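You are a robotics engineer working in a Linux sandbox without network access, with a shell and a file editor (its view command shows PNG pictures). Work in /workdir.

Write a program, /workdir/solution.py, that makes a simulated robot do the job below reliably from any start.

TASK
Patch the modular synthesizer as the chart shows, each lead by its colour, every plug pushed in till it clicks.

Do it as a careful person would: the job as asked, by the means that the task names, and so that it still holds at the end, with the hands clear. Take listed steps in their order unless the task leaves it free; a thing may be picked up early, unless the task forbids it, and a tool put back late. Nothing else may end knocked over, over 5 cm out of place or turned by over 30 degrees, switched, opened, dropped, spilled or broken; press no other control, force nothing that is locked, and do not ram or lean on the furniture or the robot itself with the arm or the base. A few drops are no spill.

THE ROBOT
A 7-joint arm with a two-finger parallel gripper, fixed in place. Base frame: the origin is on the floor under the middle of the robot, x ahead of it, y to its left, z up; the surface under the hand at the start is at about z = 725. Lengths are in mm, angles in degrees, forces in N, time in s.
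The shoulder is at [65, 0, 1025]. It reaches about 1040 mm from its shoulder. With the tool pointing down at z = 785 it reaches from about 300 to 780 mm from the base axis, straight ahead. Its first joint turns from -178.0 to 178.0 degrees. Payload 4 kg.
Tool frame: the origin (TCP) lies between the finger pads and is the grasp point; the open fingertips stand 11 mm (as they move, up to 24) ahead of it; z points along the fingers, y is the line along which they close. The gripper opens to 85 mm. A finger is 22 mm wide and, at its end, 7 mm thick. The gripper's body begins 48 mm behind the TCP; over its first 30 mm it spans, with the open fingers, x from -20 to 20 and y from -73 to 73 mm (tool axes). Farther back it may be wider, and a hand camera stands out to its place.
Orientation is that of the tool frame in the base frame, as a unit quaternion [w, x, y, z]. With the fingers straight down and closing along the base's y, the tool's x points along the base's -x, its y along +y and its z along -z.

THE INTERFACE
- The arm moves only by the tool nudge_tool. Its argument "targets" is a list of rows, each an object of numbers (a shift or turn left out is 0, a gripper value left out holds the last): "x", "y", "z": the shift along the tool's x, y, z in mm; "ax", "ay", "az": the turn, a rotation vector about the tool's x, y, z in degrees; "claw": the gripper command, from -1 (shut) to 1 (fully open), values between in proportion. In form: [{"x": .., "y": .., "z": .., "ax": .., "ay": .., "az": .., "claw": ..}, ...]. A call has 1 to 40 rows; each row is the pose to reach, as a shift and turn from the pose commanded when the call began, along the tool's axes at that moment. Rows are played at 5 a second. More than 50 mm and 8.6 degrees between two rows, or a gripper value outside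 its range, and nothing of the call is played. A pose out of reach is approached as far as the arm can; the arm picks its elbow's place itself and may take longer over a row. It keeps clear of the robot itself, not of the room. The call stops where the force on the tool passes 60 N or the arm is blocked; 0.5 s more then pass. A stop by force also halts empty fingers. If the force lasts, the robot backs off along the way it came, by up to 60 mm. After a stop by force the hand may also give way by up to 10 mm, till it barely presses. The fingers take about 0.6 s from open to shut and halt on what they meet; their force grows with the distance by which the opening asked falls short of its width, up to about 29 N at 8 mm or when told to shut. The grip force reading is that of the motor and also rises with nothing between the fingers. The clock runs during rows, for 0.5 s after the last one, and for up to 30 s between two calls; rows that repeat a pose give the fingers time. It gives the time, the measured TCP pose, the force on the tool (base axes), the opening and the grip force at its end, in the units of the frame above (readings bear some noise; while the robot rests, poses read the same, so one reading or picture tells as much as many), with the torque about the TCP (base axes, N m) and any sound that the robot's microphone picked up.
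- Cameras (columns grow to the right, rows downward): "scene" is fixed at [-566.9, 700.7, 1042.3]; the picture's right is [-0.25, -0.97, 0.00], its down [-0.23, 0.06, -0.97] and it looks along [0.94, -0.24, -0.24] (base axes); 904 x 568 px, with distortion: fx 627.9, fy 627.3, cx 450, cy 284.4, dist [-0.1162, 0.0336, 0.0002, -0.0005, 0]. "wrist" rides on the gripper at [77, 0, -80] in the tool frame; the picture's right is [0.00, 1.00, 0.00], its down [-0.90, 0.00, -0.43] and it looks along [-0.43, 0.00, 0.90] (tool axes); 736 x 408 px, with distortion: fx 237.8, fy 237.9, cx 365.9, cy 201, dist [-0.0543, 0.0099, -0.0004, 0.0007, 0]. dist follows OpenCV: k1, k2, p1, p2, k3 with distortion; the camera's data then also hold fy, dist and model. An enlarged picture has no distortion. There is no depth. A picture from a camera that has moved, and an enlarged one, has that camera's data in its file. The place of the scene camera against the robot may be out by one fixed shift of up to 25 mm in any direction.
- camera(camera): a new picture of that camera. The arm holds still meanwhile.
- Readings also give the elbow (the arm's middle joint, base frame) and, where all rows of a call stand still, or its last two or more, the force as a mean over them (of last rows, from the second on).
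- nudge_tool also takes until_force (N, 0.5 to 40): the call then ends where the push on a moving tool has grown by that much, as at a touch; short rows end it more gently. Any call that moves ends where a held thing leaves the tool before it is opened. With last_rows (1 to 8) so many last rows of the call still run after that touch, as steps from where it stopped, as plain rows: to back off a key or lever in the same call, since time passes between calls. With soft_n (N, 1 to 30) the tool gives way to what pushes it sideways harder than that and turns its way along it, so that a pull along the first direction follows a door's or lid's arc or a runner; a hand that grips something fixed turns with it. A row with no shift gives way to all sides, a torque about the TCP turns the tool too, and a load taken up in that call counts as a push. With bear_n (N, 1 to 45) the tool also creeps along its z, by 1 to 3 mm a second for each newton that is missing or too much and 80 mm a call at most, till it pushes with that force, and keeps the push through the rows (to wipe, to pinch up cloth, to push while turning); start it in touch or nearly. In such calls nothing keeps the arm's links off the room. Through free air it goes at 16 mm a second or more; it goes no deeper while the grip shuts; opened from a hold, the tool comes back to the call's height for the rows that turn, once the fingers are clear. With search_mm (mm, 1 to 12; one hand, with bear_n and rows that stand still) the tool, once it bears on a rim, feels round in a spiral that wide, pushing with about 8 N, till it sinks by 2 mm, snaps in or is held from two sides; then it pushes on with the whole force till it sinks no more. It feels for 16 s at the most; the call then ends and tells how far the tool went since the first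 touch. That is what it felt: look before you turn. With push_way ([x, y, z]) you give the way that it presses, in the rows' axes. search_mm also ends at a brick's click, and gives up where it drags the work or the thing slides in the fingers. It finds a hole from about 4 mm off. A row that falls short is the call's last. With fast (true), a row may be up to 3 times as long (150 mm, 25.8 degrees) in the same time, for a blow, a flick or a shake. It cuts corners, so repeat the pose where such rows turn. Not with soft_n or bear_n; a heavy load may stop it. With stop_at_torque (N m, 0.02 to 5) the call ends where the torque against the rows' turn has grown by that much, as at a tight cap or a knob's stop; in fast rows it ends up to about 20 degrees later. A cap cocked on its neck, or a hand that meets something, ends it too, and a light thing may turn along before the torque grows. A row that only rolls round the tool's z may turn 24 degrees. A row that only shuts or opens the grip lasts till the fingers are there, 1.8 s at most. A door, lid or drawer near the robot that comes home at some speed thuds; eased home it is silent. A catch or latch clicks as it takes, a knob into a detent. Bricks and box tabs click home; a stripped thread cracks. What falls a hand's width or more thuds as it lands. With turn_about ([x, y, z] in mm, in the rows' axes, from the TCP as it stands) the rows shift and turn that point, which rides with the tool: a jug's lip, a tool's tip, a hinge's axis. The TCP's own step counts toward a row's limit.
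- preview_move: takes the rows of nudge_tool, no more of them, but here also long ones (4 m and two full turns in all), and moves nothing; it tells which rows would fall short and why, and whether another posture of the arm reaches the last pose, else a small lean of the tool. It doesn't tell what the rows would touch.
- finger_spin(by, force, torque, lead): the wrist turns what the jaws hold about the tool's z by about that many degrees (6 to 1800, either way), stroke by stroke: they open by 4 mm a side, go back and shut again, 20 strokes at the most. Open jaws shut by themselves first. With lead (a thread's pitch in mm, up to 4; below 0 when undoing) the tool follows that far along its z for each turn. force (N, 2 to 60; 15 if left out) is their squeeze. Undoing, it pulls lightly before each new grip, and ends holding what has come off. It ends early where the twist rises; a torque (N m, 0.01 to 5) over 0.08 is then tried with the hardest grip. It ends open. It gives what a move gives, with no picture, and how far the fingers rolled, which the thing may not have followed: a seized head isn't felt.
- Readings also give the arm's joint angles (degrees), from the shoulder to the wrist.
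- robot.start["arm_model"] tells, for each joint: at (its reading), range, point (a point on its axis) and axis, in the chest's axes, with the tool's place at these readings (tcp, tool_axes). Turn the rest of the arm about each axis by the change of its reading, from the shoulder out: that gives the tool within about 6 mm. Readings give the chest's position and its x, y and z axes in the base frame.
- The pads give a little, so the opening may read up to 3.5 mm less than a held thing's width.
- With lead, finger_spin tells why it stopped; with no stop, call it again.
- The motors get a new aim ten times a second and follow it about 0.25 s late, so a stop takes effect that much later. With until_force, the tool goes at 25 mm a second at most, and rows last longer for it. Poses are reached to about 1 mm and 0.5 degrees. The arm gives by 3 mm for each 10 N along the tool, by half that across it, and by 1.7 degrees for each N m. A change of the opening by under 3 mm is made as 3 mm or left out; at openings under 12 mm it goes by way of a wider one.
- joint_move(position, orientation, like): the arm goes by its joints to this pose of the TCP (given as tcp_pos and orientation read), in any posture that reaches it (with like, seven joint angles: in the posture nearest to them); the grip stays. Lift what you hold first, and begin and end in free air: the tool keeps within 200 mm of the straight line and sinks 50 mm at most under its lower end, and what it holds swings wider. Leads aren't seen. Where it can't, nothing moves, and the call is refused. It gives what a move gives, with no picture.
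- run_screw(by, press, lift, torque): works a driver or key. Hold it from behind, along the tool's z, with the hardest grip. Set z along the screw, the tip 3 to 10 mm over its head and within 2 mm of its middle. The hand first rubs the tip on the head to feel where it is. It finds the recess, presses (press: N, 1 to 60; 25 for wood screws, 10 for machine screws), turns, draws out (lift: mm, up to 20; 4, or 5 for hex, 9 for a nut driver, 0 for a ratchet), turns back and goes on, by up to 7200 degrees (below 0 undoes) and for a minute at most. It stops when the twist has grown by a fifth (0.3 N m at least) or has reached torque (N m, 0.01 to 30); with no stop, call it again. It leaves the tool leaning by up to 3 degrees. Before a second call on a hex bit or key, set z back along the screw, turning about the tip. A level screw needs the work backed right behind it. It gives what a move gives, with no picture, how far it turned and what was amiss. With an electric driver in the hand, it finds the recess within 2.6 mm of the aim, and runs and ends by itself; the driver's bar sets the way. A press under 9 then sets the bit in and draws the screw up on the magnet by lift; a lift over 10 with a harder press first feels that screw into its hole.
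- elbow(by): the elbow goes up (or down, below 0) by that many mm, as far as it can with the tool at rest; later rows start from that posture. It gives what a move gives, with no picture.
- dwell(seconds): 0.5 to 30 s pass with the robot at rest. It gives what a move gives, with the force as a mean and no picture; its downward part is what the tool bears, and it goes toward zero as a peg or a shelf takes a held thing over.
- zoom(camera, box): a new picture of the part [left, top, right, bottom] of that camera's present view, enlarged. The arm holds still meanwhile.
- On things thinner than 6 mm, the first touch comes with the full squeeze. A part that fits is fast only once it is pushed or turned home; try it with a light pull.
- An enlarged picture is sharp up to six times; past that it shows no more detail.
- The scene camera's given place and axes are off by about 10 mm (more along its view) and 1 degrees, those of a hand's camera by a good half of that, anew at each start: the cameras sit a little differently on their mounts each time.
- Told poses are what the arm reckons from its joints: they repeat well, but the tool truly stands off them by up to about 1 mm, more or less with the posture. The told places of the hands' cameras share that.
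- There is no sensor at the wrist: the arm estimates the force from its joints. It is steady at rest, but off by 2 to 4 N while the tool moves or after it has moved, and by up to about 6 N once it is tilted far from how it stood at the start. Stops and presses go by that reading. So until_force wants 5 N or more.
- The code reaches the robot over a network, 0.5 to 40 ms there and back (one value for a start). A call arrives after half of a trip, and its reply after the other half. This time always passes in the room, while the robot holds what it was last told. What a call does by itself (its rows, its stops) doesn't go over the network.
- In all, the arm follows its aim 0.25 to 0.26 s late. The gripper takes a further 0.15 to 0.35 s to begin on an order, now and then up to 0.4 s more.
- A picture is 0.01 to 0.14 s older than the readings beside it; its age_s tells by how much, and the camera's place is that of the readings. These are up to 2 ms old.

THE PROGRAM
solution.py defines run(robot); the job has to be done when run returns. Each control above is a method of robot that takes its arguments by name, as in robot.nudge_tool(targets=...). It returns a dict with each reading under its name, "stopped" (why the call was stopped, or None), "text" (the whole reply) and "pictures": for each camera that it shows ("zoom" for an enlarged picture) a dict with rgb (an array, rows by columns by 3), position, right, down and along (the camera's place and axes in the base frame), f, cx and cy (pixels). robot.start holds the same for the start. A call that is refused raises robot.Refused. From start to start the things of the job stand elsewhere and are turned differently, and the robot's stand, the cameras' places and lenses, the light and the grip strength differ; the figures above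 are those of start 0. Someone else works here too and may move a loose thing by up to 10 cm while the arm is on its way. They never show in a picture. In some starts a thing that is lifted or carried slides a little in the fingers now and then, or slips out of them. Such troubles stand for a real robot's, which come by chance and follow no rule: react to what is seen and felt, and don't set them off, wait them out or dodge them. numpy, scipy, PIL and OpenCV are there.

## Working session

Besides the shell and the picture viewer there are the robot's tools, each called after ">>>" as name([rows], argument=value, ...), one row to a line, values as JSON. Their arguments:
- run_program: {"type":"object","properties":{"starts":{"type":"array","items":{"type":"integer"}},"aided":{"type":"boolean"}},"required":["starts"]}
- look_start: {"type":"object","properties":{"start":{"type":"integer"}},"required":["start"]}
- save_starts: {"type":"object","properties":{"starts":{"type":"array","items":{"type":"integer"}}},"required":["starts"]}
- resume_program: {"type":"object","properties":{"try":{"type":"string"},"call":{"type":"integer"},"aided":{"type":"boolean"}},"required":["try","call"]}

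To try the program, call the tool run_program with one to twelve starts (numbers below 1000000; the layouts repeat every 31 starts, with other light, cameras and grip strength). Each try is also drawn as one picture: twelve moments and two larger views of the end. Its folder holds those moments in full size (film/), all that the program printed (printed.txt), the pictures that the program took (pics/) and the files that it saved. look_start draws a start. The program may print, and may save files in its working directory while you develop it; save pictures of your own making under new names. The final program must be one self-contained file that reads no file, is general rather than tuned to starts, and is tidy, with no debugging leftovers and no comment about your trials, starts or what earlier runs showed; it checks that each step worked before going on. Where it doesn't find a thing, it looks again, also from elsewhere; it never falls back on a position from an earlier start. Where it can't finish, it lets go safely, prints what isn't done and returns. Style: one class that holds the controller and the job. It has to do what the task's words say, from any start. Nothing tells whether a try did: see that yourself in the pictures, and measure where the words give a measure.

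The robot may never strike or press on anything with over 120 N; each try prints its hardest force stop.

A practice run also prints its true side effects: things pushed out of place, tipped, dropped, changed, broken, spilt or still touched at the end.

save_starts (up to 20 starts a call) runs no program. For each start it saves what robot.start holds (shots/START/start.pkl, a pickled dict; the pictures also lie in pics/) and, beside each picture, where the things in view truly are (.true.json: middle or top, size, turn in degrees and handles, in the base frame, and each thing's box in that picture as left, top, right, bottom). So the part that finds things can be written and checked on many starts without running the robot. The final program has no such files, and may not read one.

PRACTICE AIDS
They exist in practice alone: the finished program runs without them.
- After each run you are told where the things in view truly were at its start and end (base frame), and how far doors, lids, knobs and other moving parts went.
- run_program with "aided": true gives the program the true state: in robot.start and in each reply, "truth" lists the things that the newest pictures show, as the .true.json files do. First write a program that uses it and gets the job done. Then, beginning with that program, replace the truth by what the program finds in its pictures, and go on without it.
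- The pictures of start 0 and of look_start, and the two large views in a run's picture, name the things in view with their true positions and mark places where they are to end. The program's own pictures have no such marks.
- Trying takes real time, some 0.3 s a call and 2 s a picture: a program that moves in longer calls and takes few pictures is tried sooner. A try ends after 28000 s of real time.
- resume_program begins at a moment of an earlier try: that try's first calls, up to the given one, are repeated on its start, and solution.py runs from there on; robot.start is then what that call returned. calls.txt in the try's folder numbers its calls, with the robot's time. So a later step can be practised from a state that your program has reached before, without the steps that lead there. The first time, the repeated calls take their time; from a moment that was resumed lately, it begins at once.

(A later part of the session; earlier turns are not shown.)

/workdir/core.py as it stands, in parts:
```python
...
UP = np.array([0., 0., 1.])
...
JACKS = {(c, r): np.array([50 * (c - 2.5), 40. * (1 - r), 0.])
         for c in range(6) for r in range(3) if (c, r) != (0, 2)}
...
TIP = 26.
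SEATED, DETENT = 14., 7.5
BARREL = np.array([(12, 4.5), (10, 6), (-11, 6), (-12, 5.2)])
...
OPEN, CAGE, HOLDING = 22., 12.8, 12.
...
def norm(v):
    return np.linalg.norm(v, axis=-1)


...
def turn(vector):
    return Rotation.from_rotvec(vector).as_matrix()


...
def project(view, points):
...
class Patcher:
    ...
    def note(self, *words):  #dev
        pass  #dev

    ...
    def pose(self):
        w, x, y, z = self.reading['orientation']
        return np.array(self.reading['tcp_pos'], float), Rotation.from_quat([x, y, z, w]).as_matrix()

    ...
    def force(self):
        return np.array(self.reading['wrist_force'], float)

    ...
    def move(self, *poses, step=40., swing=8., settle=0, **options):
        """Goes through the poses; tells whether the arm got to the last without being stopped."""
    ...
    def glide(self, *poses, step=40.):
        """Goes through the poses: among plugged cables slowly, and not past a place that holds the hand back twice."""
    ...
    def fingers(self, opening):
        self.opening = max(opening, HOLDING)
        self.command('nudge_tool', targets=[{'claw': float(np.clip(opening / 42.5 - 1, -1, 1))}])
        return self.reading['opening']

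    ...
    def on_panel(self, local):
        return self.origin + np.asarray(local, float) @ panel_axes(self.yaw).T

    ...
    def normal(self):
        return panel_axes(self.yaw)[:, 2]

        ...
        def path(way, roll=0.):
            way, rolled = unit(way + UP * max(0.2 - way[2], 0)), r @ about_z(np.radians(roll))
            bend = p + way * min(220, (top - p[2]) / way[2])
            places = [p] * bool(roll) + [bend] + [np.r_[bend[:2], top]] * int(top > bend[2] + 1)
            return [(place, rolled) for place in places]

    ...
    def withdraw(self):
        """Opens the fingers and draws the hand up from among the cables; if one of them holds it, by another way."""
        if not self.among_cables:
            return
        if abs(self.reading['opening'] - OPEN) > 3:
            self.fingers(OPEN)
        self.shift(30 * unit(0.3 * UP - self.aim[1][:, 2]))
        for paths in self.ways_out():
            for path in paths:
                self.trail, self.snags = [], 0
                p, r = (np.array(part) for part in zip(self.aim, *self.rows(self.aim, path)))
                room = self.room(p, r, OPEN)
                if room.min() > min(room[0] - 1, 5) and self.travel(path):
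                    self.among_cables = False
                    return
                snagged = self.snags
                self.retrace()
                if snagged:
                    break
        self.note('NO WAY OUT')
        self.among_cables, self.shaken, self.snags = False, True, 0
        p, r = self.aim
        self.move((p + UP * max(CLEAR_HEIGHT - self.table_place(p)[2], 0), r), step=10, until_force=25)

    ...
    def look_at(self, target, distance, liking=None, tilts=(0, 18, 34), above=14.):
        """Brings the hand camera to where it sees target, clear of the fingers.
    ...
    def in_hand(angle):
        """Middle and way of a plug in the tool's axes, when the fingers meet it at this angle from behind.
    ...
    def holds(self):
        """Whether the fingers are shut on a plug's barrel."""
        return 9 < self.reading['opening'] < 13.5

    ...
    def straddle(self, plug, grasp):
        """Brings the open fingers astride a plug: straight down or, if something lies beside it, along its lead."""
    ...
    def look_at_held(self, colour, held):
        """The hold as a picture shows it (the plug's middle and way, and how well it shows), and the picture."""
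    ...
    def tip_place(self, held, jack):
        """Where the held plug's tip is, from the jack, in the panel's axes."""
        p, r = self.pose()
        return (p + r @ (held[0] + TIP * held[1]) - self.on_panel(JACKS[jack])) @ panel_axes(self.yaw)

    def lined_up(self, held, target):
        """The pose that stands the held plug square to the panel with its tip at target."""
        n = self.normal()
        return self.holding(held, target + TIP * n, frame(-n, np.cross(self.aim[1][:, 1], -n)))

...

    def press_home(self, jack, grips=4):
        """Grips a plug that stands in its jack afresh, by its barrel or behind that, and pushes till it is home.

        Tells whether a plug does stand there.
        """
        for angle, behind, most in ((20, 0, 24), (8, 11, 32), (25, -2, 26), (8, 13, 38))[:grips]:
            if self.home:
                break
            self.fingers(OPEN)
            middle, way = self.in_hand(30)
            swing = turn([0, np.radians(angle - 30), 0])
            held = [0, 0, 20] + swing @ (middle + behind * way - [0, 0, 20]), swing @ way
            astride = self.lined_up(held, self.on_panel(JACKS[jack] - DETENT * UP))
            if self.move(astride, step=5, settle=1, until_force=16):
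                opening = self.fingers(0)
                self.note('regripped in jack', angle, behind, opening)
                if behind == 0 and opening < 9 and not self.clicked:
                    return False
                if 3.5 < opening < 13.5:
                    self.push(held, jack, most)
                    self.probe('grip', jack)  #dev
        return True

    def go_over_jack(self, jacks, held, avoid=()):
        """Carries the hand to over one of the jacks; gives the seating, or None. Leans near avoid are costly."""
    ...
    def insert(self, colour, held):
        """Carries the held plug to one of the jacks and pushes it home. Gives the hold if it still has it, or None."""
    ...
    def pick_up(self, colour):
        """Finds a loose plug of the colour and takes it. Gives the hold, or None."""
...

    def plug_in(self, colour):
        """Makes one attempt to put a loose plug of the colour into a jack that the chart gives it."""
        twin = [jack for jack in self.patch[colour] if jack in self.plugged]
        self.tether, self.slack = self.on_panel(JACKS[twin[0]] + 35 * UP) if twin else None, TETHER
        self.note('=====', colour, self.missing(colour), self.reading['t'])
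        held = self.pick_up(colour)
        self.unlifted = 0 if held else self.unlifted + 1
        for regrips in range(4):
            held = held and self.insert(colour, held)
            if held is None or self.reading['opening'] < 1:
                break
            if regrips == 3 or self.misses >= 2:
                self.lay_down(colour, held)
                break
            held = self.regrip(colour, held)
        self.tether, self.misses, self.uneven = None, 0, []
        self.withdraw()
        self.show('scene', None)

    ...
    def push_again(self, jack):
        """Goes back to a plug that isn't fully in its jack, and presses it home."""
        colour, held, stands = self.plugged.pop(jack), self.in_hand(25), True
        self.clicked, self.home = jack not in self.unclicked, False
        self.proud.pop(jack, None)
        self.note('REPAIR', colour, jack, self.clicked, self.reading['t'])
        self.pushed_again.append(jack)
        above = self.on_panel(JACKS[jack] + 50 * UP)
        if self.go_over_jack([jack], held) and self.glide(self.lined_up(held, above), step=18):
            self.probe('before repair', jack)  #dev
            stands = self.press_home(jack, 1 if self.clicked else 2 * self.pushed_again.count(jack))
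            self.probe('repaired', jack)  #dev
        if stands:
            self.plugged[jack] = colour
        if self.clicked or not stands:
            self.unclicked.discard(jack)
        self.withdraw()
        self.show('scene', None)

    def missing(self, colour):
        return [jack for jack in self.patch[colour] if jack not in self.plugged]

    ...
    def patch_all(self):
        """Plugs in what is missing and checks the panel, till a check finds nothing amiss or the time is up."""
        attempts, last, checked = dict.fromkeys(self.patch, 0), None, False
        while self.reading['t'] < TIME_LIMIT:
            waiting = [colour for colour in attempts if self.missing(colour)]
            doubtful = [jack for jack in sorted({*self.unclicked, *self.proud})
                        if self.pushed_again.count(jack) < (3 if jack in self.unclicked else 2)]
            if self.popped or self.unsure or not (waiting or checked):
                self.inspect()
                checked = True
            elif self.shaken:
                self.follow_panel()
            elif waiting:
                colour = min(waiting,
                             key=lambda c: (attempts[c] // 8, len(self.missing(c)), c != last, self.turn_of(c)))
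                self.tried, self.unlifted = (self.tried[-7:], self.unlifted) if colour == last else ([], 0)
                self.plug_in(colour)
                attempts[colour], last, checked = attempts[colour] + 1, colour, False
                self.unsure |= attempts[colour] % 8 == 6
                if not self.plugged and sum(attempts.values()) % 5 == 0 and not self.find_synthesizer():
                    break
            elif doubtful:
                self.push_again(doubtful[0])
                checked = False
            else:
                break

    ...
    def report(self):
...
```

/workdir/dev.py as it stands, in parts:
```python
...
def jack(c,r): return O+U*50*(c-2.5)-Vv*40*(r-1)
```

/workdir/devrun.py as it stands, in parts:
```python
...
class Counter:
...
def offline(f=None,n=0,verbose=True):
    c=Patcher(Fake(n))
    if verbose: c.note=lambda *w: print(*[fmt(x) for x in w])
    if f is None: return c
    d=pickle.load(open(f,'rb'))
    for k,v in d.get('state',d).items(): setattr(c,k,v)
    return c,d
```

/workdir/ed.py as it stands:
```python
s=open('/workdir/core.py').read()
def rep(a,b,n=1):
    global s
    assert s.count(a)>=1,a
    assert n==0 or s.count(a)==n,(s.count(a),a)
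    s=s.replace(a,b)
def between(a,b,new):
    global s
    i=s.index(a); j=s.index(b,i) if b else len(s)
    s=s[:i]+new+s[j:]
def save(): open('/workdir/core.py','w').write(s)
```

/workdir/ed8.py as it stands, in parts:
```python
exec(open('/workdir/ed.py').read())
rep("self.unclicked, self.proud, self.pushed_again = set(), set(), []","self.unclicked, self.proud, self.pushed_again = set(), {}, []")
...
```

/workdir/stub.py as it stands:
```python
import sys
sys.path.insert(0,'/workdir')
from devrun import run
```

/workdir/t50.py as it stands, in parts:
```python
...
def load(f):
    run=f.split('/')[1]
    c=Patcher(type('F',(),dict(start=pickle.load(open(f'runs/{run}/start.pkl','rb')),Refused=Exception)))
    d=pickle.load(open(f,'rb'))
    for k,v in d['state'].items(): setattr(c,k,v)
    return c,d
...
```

```bash
cd /workdir && python - <<'E'
exec(open('/workdir/ed.py').read())
rep('''    def press_home(self, jack, grips=4):
''','''    def straddle(self, jack, angle, behind):
        """Sets the open fingers round a plug that stands in its jack. Gives the hold that they will have, or None."""
        self.fingers(OPEN)
        middle, way = self.in_hand(30)
        swing = turn([0, np.radians(angle - 30), 0])
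        held = [0, 0, 20] + swing @ (middle + behind * way - [0, 0, 20]), swing @ way
        astride = self.lined_up(held, self.on_panel(JACKS[jack] - DETENT * UP))
        return held if self.move(astride, step=5, settle=1, until_force=16) else None

    def press_home(self, jack, grips=4):
''')
rep('''                break
            self.fingers(OPEN)
            middle, way = self.in_hand(30)
            swing = turn([0, np.radians(angle - 30), 0])
            held = [0, 0, 20] + swing @ (middle + behind * way - [0, 0, 20]), swing @ way
            astride = self.lined_up(held, self.on_panel(JACKS[jack] - DETENT * UP))
            if self.move(astride, step=5, settle=1, until_force=16):
''','''                break
            held = self.straddle(jack, angle, behind)
            if held:
''')
rep('''    def plug_in(self, colour):
        """Makes one attempt to put a loose plug of the colour into a jack that the chart gives it."""
        twin = [jack for jack in self.patch[colour] if jack in self.plugged]
''','''    def go_over_plug(self, jack):
        """Brings the empty hand to just over a plug that stands in its jack; tells whether it got there."""
        held, above = self.in_hand(25), self.on_panel(JACKS[jack] + 50 * UP)
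        return bool(self.go_over_jack([jack], held)) and self.glide(self.lined_up(held, above), step=18)

    def pull_out(self, jack):
        """Draws a plug out of its jack, so that a cable caught under it can slip away. Gives the hold, or None."""
        colour, self.unsure = self.plugged.pop(jack), True
        self.pushed_again.append(jack)
        held = self.go_over_plug(jack) and self.straddle(jack, 25, 0)
        if held and 9 < self.fingers(0) < 13.5:
            self.move((self.aim[0] + 30 * self.normal(), self.aim[1]), step=3, settle=1, until_force=30)
            self.note('pulled', self.tip_place(held, jack), self.force(), self.reading.get('heard'), self.reading['opening'])
            if self.holds() and self.tip_place(held, jack)[2] > 10:
                self.unclicked.discard(jack)
                return self.look_at_held(colour, held)[0]
        self.plugged[jack] = colour
        return None

    def plug_in(self, colour, stuck=None):
        """Makes one attempt to plug in a loose plug of the colour, or the one that is stuck part way in a jack."""
        twin = [jack for jack in self.patch[colour] if jack in self.plugged and jack != stuck]
''')
rep('''        held = self.pick_up(colour)
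        self.unlifted = 0''','''        held = self.pull_out(stuck) if stuck else self.pick_up(colour)
        self.unlifted = 0''')
rep('''        colour, held, stands = self.plugged.pop(jack), self.in_hand(25), True
        self.clicked, self.home = jack not in self.unclicked, False
        self.proud.pop(jack, None)
''','''        colour, stands = self.plugged.pop(jack), True
        self.clicked, self.home = jack not in self.unclicked, False
''')
rep('''        above = self.on_panel(JACKS[jack] + 50 * UP)
        if self.go_over_jack([jack], held) and self.glide(self.lined_up(held, above), step=18):
''','''        if self.go_over_plug(jack):
''')
rep('''    def missing(self, colour):
''','''    def reseat(self, jack):
        """Pushes a plug again that isn't fully in; if it has stayed far out all the same, plugs it in anew."""
        if self.proud.pop(jack, 0) > STUCK and self.pushed_again.count(jack) > (jack in self.unclicked):
            self.plug_in(self.plugged[jack], jack)
        else:
            self.push_again(jack)

    def missing(self, colour):
''')
rep('''                        if self.pushed_again.count(jack) < (3 if jack in self.unclicked else 2)]''',
'''                        if self.pushed_again.count(jack) < 2 + (jack in self.unclicked or self.proud[jack] > STUCK)]''')
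rep('''                self.push_again(doubtful[0])''','''                self.reseat(doubtful[0])''')
rep('''SEATED, DETENT = 14., 7.5''','''SEATED, DETENT, STUCK = 14., 7.5, 1.8''')
save()
E
sed -n 28,40p core.py; python build.py final_v16.py; python -c "import final_v16"
python - <<'E'
s=open('/workdir/exp.py').read()
s+='''
def stuck2(c):
    c.bench=(c.origin,c.yaw); c.aim=c.pose()
    c.patch_all(); c.report()
    c.look_at(c.origin,430,tilts=(0,18))
'''
open('/workdir/exp.py','w').write(s)
import pickle
d=pickle.load(open('/workdir/runs/031_start94/d/after_chart.pkl','rb')); print({k:v for k,v in d.items() if k not in('face',)})
E
echo '{"start":94,"call":1259,"state":"/workdir/runs/031_start94/d/after_chart.pkl","first":"/workdir/shots/94/start.pkl","f":"stuck2"}' > resume.json; cp stub.py solution.py
```

```text
# The chart draws the same jacks on a board that leans behind the synthesizer.
CHART_SPOTS = np.array([(55. * (c - 2.5), 72 + 43. * (2 - r), 0.) for c, r in JACKS])
CHART_SIZE = 212., 305.
CHART_SIGHTINGS = (0, -.7, 370), (-.3, -.6, 400), (.3, -.6, 400), (0, -.4, 340), (0, -1, 300), (0, -.3, 430)

# A plug, measured from the middle of its barrel toward its tip. Rims are (place, radius).
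TIP = 26.
SEATED, DETENT, STUCK = 14., 7.5, 1.8
BARREL = np.array([(12, 4.5), (10, 6), (-11, 6), (-12, 5.2)])
PIN = np.array([(TIP, 0.8), (TIP - 2, 1.75)])
SIDE, FRONT, REAR, METAL, POINT, INNER = range(6)
PART_WEIGHTS = np.array([0.7, 1., 1., 1., 1.4, 0.8])
UNDEFINED in swings {'product'}
UNDEFINED in aligned {'product'}
UNDEFINED in judge_seat {'product'}
UNDEFINED in run {'error'}
undefined attrs set() unused set()
BAD CALL 1715 straddle
lines 2271 long 0
{'origin': array([579.17349919, 101.61457678, 780.59660057]), 'yaw': np.float64(-0.003074293587825291), 'mount_error': array([ 0.0101473 ,  1.68663433, -0.10911225, -0.00430989, -0.00866404,
        0.00779036]), 'chart': array([2.10385870e+01, 1.47649601e+02, 1.23682260e-02, 1.05187432e+00]), 'patch': {'white': [(0, 0), (1, 0)], 'green': [(1, 1), (3, 0)], 'yellow': [(1, 2), (2, 0)], 'red': [(2, 1), (4, 0)], 'blue': [(3, 1), (5, 1)], 'purple': [(3, 2), (4, 1)], 'orange': [(4, 2), (5, 0)]}, 'plugged': {(0, 0): 'white', (1, 0): 'white', (1, 2): 'yellow', (2, 0): 'yellow', (1, 1): 'green', (3, 0): 'green', (2, 1): 'red', (4, 0): 'red', (3, 2): 'purple', (4, 1): 'purple', (3, 1): 'blue', (5, 1): 'blue', (4, 2): 'orange', (5, 0): 'orange'}, 'loose': {}, 'opening': 22.0, 'aim': (array([ 563.1,   45.5, 1051.5]), array([[ 0.65408699,  0.35411879,  0.66840862],
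       [ 0.4267409 , -0.90235054,  0.06046243],
       [ 0.62454976,  0.24568961, -0.74133273]])), 'tried': [], 'unclicked': set(), 'tether': None, 'slack': 300.0, 'among_cables': False, 'pushed_again': [(1, 0)], 'trail': [], 'snags': 0, 'bench': (array([579.17349919, 101.61457678, 780.59660057]), np.float64(-0.003074293587825291)), 'unlifted': 0, 'uneven': [], 'proud': {}}
```

>>> resume_program(try="029_start94", call=1259, aided=true)

```text
start 94: the program ran to its end; ended at 1921 s after 79 calls; force stops 0; side effects: none; picture: runs/032_start94/film.png
truly, at the start (base frame, mm): patch lead middle [543.0, 415.0, 729.0]; patch plug middle [472.0, 321.0, 731.0], turned 149.0 degrees; patch plug middle [507.0, 315.0, 731.0], turned 145.0 degrees; patch lead middle [638.0, 436.0, 728.0]; patch plug middle [660.0, 325.0, 731.0], turned 43.0 degrees; patch plug middle [695.0, 339.0, 731.0], turned 83.0 degrees; patch lead middle [533.0, -215.0, 728.0]; patch plug middle [518.0, -103.0, 731.0], turned 146.0 degrees; patch plug middle [556.0, -104.0, 731.0], turned 154.0 degrees; patch lead middle [401.0, 299.0, 728.0]; patch plug middle [429.0, 190.0, 731.0], turned 179.0 degrees; patch plug middle [464.0, 205.0, 731.0], turned -170.0 degrees; patch lead middle [596.0, -228.0, 728.0]; patch plug middle [619.0, -117.0, 731.0], turned 11.0 degrees; patch plug middle [654.0, -131.0, 731.0], turned 3.0 degrees; patch lead middle [562.0, 449.0, 729.0]
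truly, at the end (base frame, mm): patch lead middle [549.0, 185.0, 801.0]; patch plug middle [614.0, 227.0, 804.0], turned 7.0 degrees; patch plug middle [614.0, 177.0, 804.0], turned 152.0 degrees; patch lead middle [511.0, 110.0, 846.0]; patch plug middle [613.0, 127.0, 804.0], turned -3.0 degrees; patch plug middle [538.0, 177.0, 777.0], turned 67.0 degrees; patch lead middle [645.0, 143.0, 825.0]; patch plug middle [613.0, 77.0, 804.0], turned 92.0 degrees; patch plug middle [576.0, 176.0, 790.0], turned -76.0 degrees; patch lead middle [600.0, 124.0, 815.0]; patch plug middle [576.0, 127.0, 790.0], turned 137.0 degrees; patch plug middle [613.0, 27.0, 804.0], turned -14.0 degrees; patch lead middle [502.0, 3.0, 826.0]; patch plug middle [576.0, 27.0, 790.0], turned -78.0 degrees; patch plug middle [538.0, 77.0, 777.0], turned -78.0 degrees; patch lead middle [494.0, 30.0, 830.0]
At 1863 s a plug came out of its jack.
All 14 plugs are in.
t 1921 real 183 cpu 10 calls 1338
```

```bash
cd /workdir && cp final_v15.py solution.py; R=$(ls -d runs/03*_start94 | tail -1); echo $R; grep -v "rehearsal\| bare \|went" $R/log.txt | awk '!/ seat / || /\(1 0\)/ || $7>0.6' | cut -c1-200; ls $R/d | grep jpg
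```

```text
runs/032_start94
1262 FOLLOW 0.61 0.15 [-0.00 0.05 0.00] 0.00
1284 seat (1 0) white 0.54 2.25 0.17 False True
1284 ===== white () 1852.90
1286 carry (1 0) [0.07 0.42 0.91] 39.01 [24 42 18 70 -18 74 -14]
1292 HEARD pop
1292 pulled [0.0 0.1 22.7] [1.4 2.3 -0.5] pop 12.00
1293 held 0.68 tip [6.7 0.0 50.3] angle 25.23 0.07 was [5.4 0.0 47.1] 25.00
1295 carry (1 0) [0.08 0.42 0.90] 13.14 [24 42 18 70 -18 75 -14]
1297 face 0.47
1300 held 0.60 tip [6.7 -0.1 50.3] angle 25.24 0.01 was [6.7 0.0 50.3] 25.23
1300 above [-0.5 0.1 11.8] False [0.00 0.00 0.00] [-1.8 0.1 3.9]
1301 touch [-0.2 0.2 -7.2] [-1.2 -1.8 6.6] None
1302 push [-0.4 0.4 -9.0] [-0.9 -2.0 9.1] None
1303 push [-0.6 0.5 -9.8] [-0.4 -2.0 13.9] None
1304 HEARD snap
1304 push [-0.6 0.6 -14.0] [0.2 0.2 7.9] snap
1305 push [-0.6 0.6 -14.0] [1.3 -0.0 12.1] None
1306 INSERTED white (1 0) True [22 52 17 68 -20 67 -12] 1885.30
1314 FOLLOW 0.60 0.15 [0.28 -0.11 0.00] 0.00
1336 seat (1 0) white 0.68 0.00 0.00 False True
1262_follow.jpg
1265_inspect.jpg
1268_inspect.jpg
1273_inspect.jpg
1284_inspect.jpg
1293_held_white.jpg
1297_over.jpg
1300_held_white.jpg
1311_scene.jpg
1314_follow.jpg
1317_inspect.jpg
1320_inspect.jpg
1325_inspect.jpg
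1336_inspect.jpg
```

```bash
cd /workdir && grep -n "straddle" core.py && python - <<'E'
exec(open('/workdir/ed.py').read())
rep('''    def straddle(self, jack, angle, behind):''','''    def enclose(self, jack, angle, behind):''')
rep('''self.straddle(jack, angle, behind)''','''self.enclose(jack, angle, behind)''')
rep('''self.straddle(jack, 25, 0)''','''self.enclose(jack, 25, 0)''')
save()
E
python build.py final_v16.py; python - <<'E'
import ast,collections
t=ast.parse(open('/workdir/final_v16.py').read())
cls=[x for x in t.body if isinstance(x,ast.ClassDef)]
names=[f.name for f in cls[0].body if isinstance(f,ast.FunctionDef)]
top=[x.name for x in t.body if hasattr(x,'name')]+[n.id for x in t.body if isinstance(x,ast.Assign) for tg in x.targets for n in ast.walk(tg) if isinstance(n,ast.Name)]
attrs={n.attr for n in ast.walk(cls[0]) if isinstance(n,ast.Attribute) and isinstance(n.ctx,ast.Store)}
print('dups',[k for k,v in collections.Counter(names).items() if v>1],[k for k,v in collections.Counter(top).items() if v>1],attrs&set(names),len(cls))
E
diff final_v13.py final_v16.py
python - <<'E'
import sys; sys.path.insert(0,'/workdir')
from devrun import *
ims=[]
for n in (1317,1320,1325,1336):
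    c,d=offline('/workdir/runs/032_start94/d/%d_inspect.pkl'%n,94,False); v=d['view']
    x,y=project(v,c.on_panel(JACKS[(1,0)]+8*UP)).astype(int); s=int(v['f']/norm(v['eye']-c.origin)*55)
    im=cv2.copyMakeBorder(v['rgb'][:,:,::-1],s,s,s,s,0)[y:y+2*s,x:x+2*s]
    ims.append(cv2.resize(im,(400,400),interpolation=cv2.INTER_CUBIC))
cv2.imwrite('/workdir/v/a.jpg',np.hstack(ims))
E
```

```text
1382:        self.show('straddle_' + colour, view, [(match[0], middle, way)])
1684:    def straddle(self, plug, grasp):
1766:                return self.lift(plug, grasp['angle']) if self.straddle(plug, grasp) else None
2068:    def straddle(self, jack, angle, behind):
2085:            held = self.straddle(jack, angle, behind)
2174:        held = self.go_over_plug(jack) and self.straddle(jack, 25, 0)
UNDEFINED in swings {'product'}
UNDEFINED in aligned {'product'}
UNDEFINED in judge_seat {'product'}
UNDEFINED in run {'error'}
undefined attrs set() unused set()
lines 2271 long 0
dups [] [] set() 1
36c36
< SEATED, DETENT = 14., 7.5
---
> SEATED, DETENT, STUCK = 14., 7.5, 1.8
220c220
<         self.unclicked, self.proud, self.pushed_again = set(), set(), []
---
>         self.unclicked, self.proud, self.pushed_again = set(), {}, []
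2001a2002,2010
>     def enclose(self, jack, angle, behind):
>         """Sets the open fingers round a plug that stands in its jack. Gives the hold that they will have, or None."""
>         self.fingers(OPEN)
>         middle, way = self.in_hand(30)
>         swing = turn([0, np.radians(angle - 30), 0])
>         held = [0, 0, 20] + swing @ (middle + behind * way - [0, 0, 20]), swing @ way
>         astride = self.lined_up(held, self.on_panel(JACKS[jack] - DETENT * UP))
>         return held if self.move(astride, step=5, settle=1, until_force=16) else None
> 
2010,2015c2019,2020
<             self.fingers(OPEN)
<             middle, way = self.in_hand(30)
<             swing = turn([0, np.radians(angle - 30), 0])
<             held = [0, 0, 20] + swing @ (middle + behind * way - [0, 0, 20]), swing @ way
<             astride = self.lined_up(held, self.on_panel(JACKS[jack] - DETENT * UP))
<             if self.move(astride, step=5, settle=1, until_force=16):
---
>             held = self.enclose(jack, angle, behind)
>             if held:
2085,2087c2090,2110
<     def plug_in(self, colour):
<         """Makes one attempt to put a loose plug of the colour into a jack that the chart gives it."""
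<         twin = [jack for jack in self.patch[colour] if jack in self.plugged]
---
>     def go_over_plug(self, jack):
>         """Brings the empty hand to just over a plug that stands in its jack; tells whether it got there."""
>         held, above = self.in_hand(25), self.on_panel(JACKS[jack] + 50 * UP)
>         return bool(self.go_over_jack([jack], held)) and self.glide(self.lined_up(held, above), step=18)
> 
>     def pull_out(self, jack):
>         """Draws a plug out of its jack, so that a cable caught under it can slip away. Gives the hold, or None."""
>         colour, self.unsure = self.plugged.pop(jack), True
>         self.pushed_again.append(jack)
>         held = self.go_over_plug(jack) and self.enclose(jack, 25, 0)
>         if held and 9 < self.fingers(0) < 13.5:
>             self.move((self.aim[0] + 30 * self.normal(), self.aim[1]), step=3, settle=1, until_force=30)
>             if self.holds() and self.tip_place(held, jack)[2] > 10:
>                 self.unclicked.discard(jack)
>                 return self.look_at_held(colour, held)[0]
>         self.plugged[jack] = colour
>         return None
> 
>     def plug_in(self, colour, stuck=None):
>         """Makes one attempt to plug in a loose plug of the colour, or the one that is stuck part way in a jack."""
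>         twin = [jack for jack in self.patch[colour] if jack in self.plugged and jack != stuck]
2089c2112
<         held = self.pick_up(colour)
---
>         held = self.pull_out(stuck) if stuck else self.pick_up(colour)
2140c2163
<             self.proud.add(jack)
---
>             self.proud[jack] = heights[by_height.argmax()]
2145c2168
<         self.popped, self.unsure, self.proud = False, False, set()
---
>         self.popped, self.unsure, self.proud = False, False, {}
2156c2179
<         colour, held, stands = self.plugged.pop(jack), self.in_hand(25), True
---
>         colour, stands = self.plugged.pop(jack), True
2159,2161c2182
<         self.proud.discard(jack)
<         above = self.on_panel(JACKS[jack] + 50 * UP)
<         if self.go_over_jack([jack], held) and self.glide(self.lined_up(held, above), step=18):
---
>         if self.go_over_plug(jack):
2168a2190,2196
>     def reseat(self, jack):
>         """Pushes a plug again that isn't fully in; if it has stayed far out all the same, plugs it in anew."""
>         if self.proud.pop(jack, 0) > STUCK and self.pushed_again.count(jack) > (jack in self.unclicked):
>             self.plug_in(self.plugged[jack], jack)
>         else:
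>             self.push_again(jack)
> 
2182,2183c2210,2211
<             doubtful = [jack for jack in sorted(self.unclicked | self.proud)
<                         if self.pushed_again.count(jack) < (3 if jack in self.unclicked else 2)]
---
>             doubtful = [jack for jack in sorted({*self.unclicked, *self.proud})
>                         if self.pushed_again.count(jack) < 2 + (jack in self.unclicked or self.proud[jack] > STUCK)]
2199c2227
<                 self.push_again(doubtful[0])
---
>                 self.reseat(doubtful[0])
2236a2265,2266
>         faults += [f'the plug at column {column + 1}, row {row + 1} stands {height:.1f} mm out of its jack'
>                    for (column, row), height in self.proud.items()]
```

View /workdir/v/a.jpg

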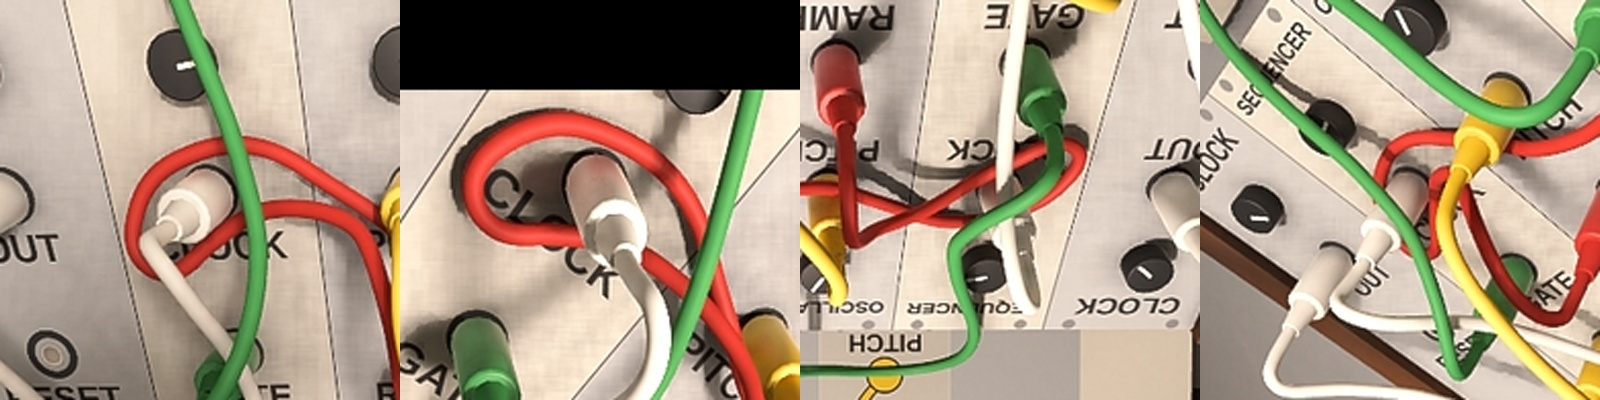

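```bash
cd /workdir && cp core.py core_v16.py && cat > stub_resume.py <<'E'
import sys, pickle
sys.path.insert(0,'/workdir')
import final_v16 as F
def run(robot):
    now=robot.start; robot.start=pickle.load(open('/workdir/shots/94/start.pkl','rb'))
    c=F.Patcher(robot)
    for k,v in pickle.load(open('/workdir/runs/031_start94/d/after_chart.pkl','rb')).items(): setattr(c,k,v)
    c.reading=now; c.aim=c.pose(); c.pushed_again=[]
    c.patch_all(); c.look_at(c.origin,430,tilts=(0,18)); c.report(); print(c.pushed_again,c.proud,c.unclicked)
E
cat > stub_short.py <<'E'
import sys
sys.path.insert(0,'/workdir')
import final_v16 as F
F.TIME_LIMIT=260.
run=F.run
E
grep -n "TIME_LIMIT" final_v16.py; cp stub_resume.py solution.py
```

```text
58:TIME_LIMIT = 4500.
2208:        while self.reading['t'] < TIME_LIMIT:
```

>>> resume_program(try="029_start94", call=1259, aided=true)

```text
start 94: the program ran to its end; ended at 1969 s after 118 calls; force stops 0; side effects: none; picture: runs/033_start94/film.png
truly, at the start (base frame, mm): patch lead middle [543.0, 415.0, 729.0]; patch plug middle [472.0, 321.0, 731.0], turned 149.0 degrees; patch plug middle [507.0, 315.0, 731.0], turned 145.0 degrees; patch lead middle [638.0, 436.0, 728.0]; patch plug middle [660.0, 325.0, 731.0], turned 43.0 degrees; patch plug middle [695.0, 339.0, 731.0], turned 83.0 degrees; patch lead middle [533.0, -215.0, 728.0]; patch plug middle [518.0, -103.0, 731.0], turned 146.0 degrees; patch plug middle [556.0, -104.0, 731.0], turned 154.0 degrees; patch lead middle [401.0, 299.0, 728.0]; patch plug middle [429.0, 190.0, 731.0], turned 179.0 degrees; patch plug middle [464.0, 205.0, 731.0], turned -170.0 degrees; patch lead middle [596.0, -228.0, 728.0]; patch plug middle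 [619.0, -117.0, 731.0], turned 11.0 degrees; patch plug middle [654.0, -131.0, 731.0], turned 3.0 degrees; patch lead middle [562.0, 449.0, 729.0]
truly, at the end (base frame, mm): patch lead middle [549.0, 185.0, 801.0]; patch plug middle [614.0, 227.0, 804.0], turned 7.0 degrees; patch plug middle [614.0, 177.0, 804.0], turned 152.0 degrees; patch lead middle [511.0, 110.0, 846.0]; patch plug middle [613.0, 127.0, 804.0], turned -3.0 degrees; patch plug middle [538.0, 177.0, 777.0], turned 67.0 degrees; patch lead middle [645.0, 143.0, 825.0]; patch plug middle [613.0, 77.0, 804.0], turned 92.0 degrees; patch plug middle [576.0, 176.0, 790.0], turned -76.0 degrees; patch lead middle [600.0, 124.0, 815.0]; patch plug middle [576.0, 127.0, 790.0], turned 137.0 degrees; patch plug middle [613.0, 27.0, 804.0], turned -14.0 degrees; patch lead middle [502.0, 2.0, 826.0]; patch plug middle [576.0, 27.0, 790.0], turned -78.0 degrees; patch plug middle [538.0, 77.0, 777.0], turned -78.0 degrees; patch lead middle [494.0, 30.0, 830.0]
At 1908 s a plug came out of its jack.
All 14 plugs are in.
[(1, 0), (1, 0)] {} set()
```

```bash
cd /workdir && cp final_v16.py solution.py
```

```text
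(no output)
```

```bash
cd /workdir && cp stub_short.py solution.py
```

```text
(no output)
```

>>> run_program(starts=[103,105], aided=true)

```text
start 103: the program ran to its end; ended at 312 s after 239 calls; force stops 0; side effects: none; picture: runs/034_start103/film.png
truly, at the start (base frame, mm): patch lead middle [91.0, 672.0, 728.0]; patch plug middle [167.0, 589.0, 731.0], turned -103.0 degrees; patch plug middle [191.0, 619.0, 731.0], turned -143.0 degrees; patch lead middle [200.0, 795.0, 728.0]; patch plug middle [280.0, 715.0, 731.0], turned 73.0 degrees; patch plug middle [302.0, 746.0, 731.0], turned 107.0 degrees; patch lead middle [642.0, 204.0, 729.0]; patch plug middle [538.0, 249.0, 731.0], turned 58.0 degrees; patch plug middle [558.0, 280.0, 731.0], turned 56.0 degrees; patch lead middle [129.0, 580.0, 728.0]; patch plug middle [147.0, 469.0, 731.0], turned 19.0 degrees; patch plug middle [183.0, 480.0, 731.0], turned 19.0 degrees; patch lead middle [672.0, 255.0, 729.0]; patch plug middle [621.0, 357.0, 731.0], turned -160.0 degrees; patch plug middle [645.0, 363.0, 731.0], turned -156.0 degrees; patch lead middle [153.0, 740.0, 728.0]
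truly, at the end (base frame, mm): patch lead middle [78.0, 648.0, 728.0]; patch plug middle [142.0, 545.0, 731.0], turned 57.0 degrees; patch plug middle [191.0, 618.0, 731.0], turned -135.0 degrees; patch lead middle [200.0, 795.0, 728.0]; patch plug middle [280.0, 715.0, 731.0], turned 73.0 degrees; patch plug middle [302.0, 746.0, 731.0], turned 107.0 degrees; patch lead middle [642.0, 204.0, 729.0]; patch plug middle [538.0, 249.0, 731.0], turned 58.0 degrees; patch plug middle [558.0, 280.0, 731.0], turned 56.0 degrees; patch lead middle [294.0, 551.0, 819.0]; patch plug middle [375.0, 503.0, 790.0], turned -13.0 degrees; patch plug middle [230.0, 482.0, 735.0], turned -36.0 degrees; patch lead middle [672.0, 255.0, 729.0]; patch plug middle [621.0, 357.0, 731.0], turned -160.0 degrees; patch plug middle [645.0, 363.0, 731.0], turned -156.0 degrees; patch lead middle [153.0, 740.0, 728.0]
Not done: the white lead is not in the jack at column 1, row 1; the white lead is not in the jack at column 2, row 1; the green lead is not in the jack at column 2, row 2; the green lead is not in the jack at column 4, row 1; the yellow lead is not in the jack at column 2, row 3; the yellow lead is not in the jack at column 3, row 1; the red lead is not in the jack at column 5, row 1; the blue lead is not in the jack at column 4, row 2; the blue lead is not in the jack at column 6, row 2; the purple lead is not in the jack at column 4, row 3; the purple lead is not in the jack at column 5, row 2.

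start 105: the program ran to its end; ended at 289 s after 231 calls; force stops 0; side effects: none; picture: runs/034_start105/film.png
truly, at the start (base frame, mm): patch lead middle [641.0, -77.0, 729.0]; patch plug middle [543.0, -133.0, 731.0], turned 130.0 degrees; patch plug middle [567.0, -163.0, 731.0], turned 130.0 degrees; patch lead middle [757.0, -235.0, 728.0]; patch plug middle [702.0, -333.0, 731.0], turned -1.0 degrees; patch plug middle [738.0, -346.0, 731.0], turned 32.0 degrees; patch lead middle [146.0, -563.0, 728.0]; patch plug middle [215.0, -473.0, 731.0], turned 124.0 degrees; patch plug middle [241.0, -501.0, 731.0], turned 107.0 degrees; patch lead middle [492.0, -50.0, 728.0]; patch plug middle [423.0, -140.0, 731.0], turned 128.0 degrees; patch plug middle [456.0, -157.0, 731.0], turned 139.0 degrees; patch lead middle [238.0, -650.0, 728.0]; patch plug middle [328.0, -581.0, 731.0], turned -30.0 degrees; patch plug middle [346.0, -615.0, 731.0], turned -38.0 degrees; patch lead middle [694.0, -87.0, 728.0]
truly, at the end (base frame, mm): patch lead middle [641.0, -77.0, 729.0]; patch plug middle [543.0, -133.0, 731.0], turned 130.0 degrees; patch plug middle [567.0, -163.0, 731.0], turned 130.0 degrees; patch lead middle [757.0, -235.0, 728.0]; patch plug middle [702.0, -333.0, 731.0], turned -1.0 degrees; patch plug middle [738.0, -346.0, 731.0], turned 32.0 degrees; patch lead middle [146.0, -563.0, 728.0]; patch plug middle [215.0, -473.0, 731.0], turned 124.0 degrees; patch plug middle [241.0, -501.0, 731.0], turned 107.0 degrees; patch lead middle [405.0, -316.0, 845.0]; patch plug middle [405.0, -432.0, 804.0], turned -179.0 degrees; patch plug middle [457.0, -339.0, 790.0], turned -99.0 degrees; patch lead middle [238.0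, -650.0, 728.0]; patch plug middle [328.0, -581.0, 731.0], turned -30.0 degrees; patch plug middle [346.0, -615.0, 731.0], turned -38.0 degrees; patch lead middle [694.0, -87.0, 728.0]
Not done: the white lead is not in the jack at column 1, row 1; the white lead is not in the jack at column 2, row 1; the green lead is not in the jack at column 2, row 2; the green lead is not in the jack at column 4, row 1; the yellow lead is not in the jack at column 2, row 3; the yellow lead is not in the jack at column 3, row 1; the blue lead is not in the jack at column 4, row 2; the blue lead is not in the jack at column 6, row 2; the purple lead is not in the jack at column 4, row 3; the purple lead is not in the jack at column 5, row 2; the orange lead is not in the jack at column 6, row 1.
```

```bash
cd /workdir && cp final_v16.py solution.py; ls -d runs/034*; cat runs/034*/printed.txt | cut -c1-900
```

```text
runs/034_start103
runs/034_start105
Not done: the white lead is not in the jack at column 1, row 1; the white lead is not in the jack at column 2, row 1; the green lead is not in the jack at column 2, row 2; the green lead is not in the jack at column 4, row 1; the yellow lead is not in the jack at column 2, row 3; the yellow lead is not in the jack at column 3, row 1; the red lead is not in the jack at column 5, row 1; the blue lead is not in the jack at column 4, row 2; the blue lead is not in the jack at column 6, row 2; the purple lead is not in the jack at column 4, row 3; the purple lead is not in the jack at column 5, row 2.
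Not done: the white lead is not in the jack at column 1, row 1; the white lead is not in the jack at column 2, row 1; the green lead is not in the jack at column 2, row 2; the green lead is not in the jack at column 4, row 1; the yellow lead is not in the jack at column 2, row 3; the yellow lead is not in the jack at column 3, row 1; the blue lead is not in the jack at column 4, row 2; the blue lead is not in the jack at column 6, row 2; the purple lead is not in the jack at column 4, row 3; the purple lead is not in the jack at column 5, row 2; the orange lead is not in the jack at column 6, row 1.
```

```bash
cd /workdir && cmp solution.py final_v16.py && mkdir -p /tmp/chk && cp solution.py /tmp/chk/ && cd /tmp/chk && python -c "import solution; print(solution.TIME_LIMIT, solution.run)"; grep -n "^import\|^from\|^class " solution.py; grep -n -i "open(\|pickle\|truth\|#dev\|debug\|trial\|workdir\|self.note\|self.show\|imwrite" solution.py; grep -n "print(" solution.py; sed -n 1,14p solution.py; cd /workdir; cat runs/029_start*/printed.txt | sed 's/At [0-9]* s //' | sort | uniq -c
```

```text
4500.0 <function run at 0x7f28bdb20cc0>
2:from itertools import product
4:import cv2
5:import numpy as np
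6:from scipy.optimize import least_squares
7:from scipy.spatial.transform import Rotation
197:class Patcher:
237:                print(f'At {self.reading["t"]:.0f} s {mishap}.')
2243:            print('Nothing is patched: the synthesizer was not found.')
2246:            print('Nothing is patched: the chart could not be read.')
2256:                print(f'The robot refused a call: {error}')
2267:        print('Not done: ' + '; '.join(faults) + '.' if faults else f'All {len(self.plugged)} plugs are in.')
"""Patches a modular synthesizer as its chart shows. Lengths are in mm, forces in N."""
from itertools import product

import cv2
import numpy as np
from scipy.optimize import least_squares
from scipy.spatial.transform import Rotation

UP = np.array([0., 0., 1.])

# The arm: its joints' axes when it stands upright, and the elbow's swings that plans allow.
JOINT_AXES = np.array([(0, 0, 1), (0, 1, 0), (0, 0, -1), (0, 1, 0), (0, 0, -1), (0, 1, 0), (0, 0, -1)], float)
SWIVELS = np.radians(np.arange(-24, 25, 6.))
# The mast beside the arm: the top of its post, and the underside of its head.
     12 All 14 plugs are in.
      2 a plug came out of its jack.
      2 something fell.
      3 the fingers lost a lead.
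```

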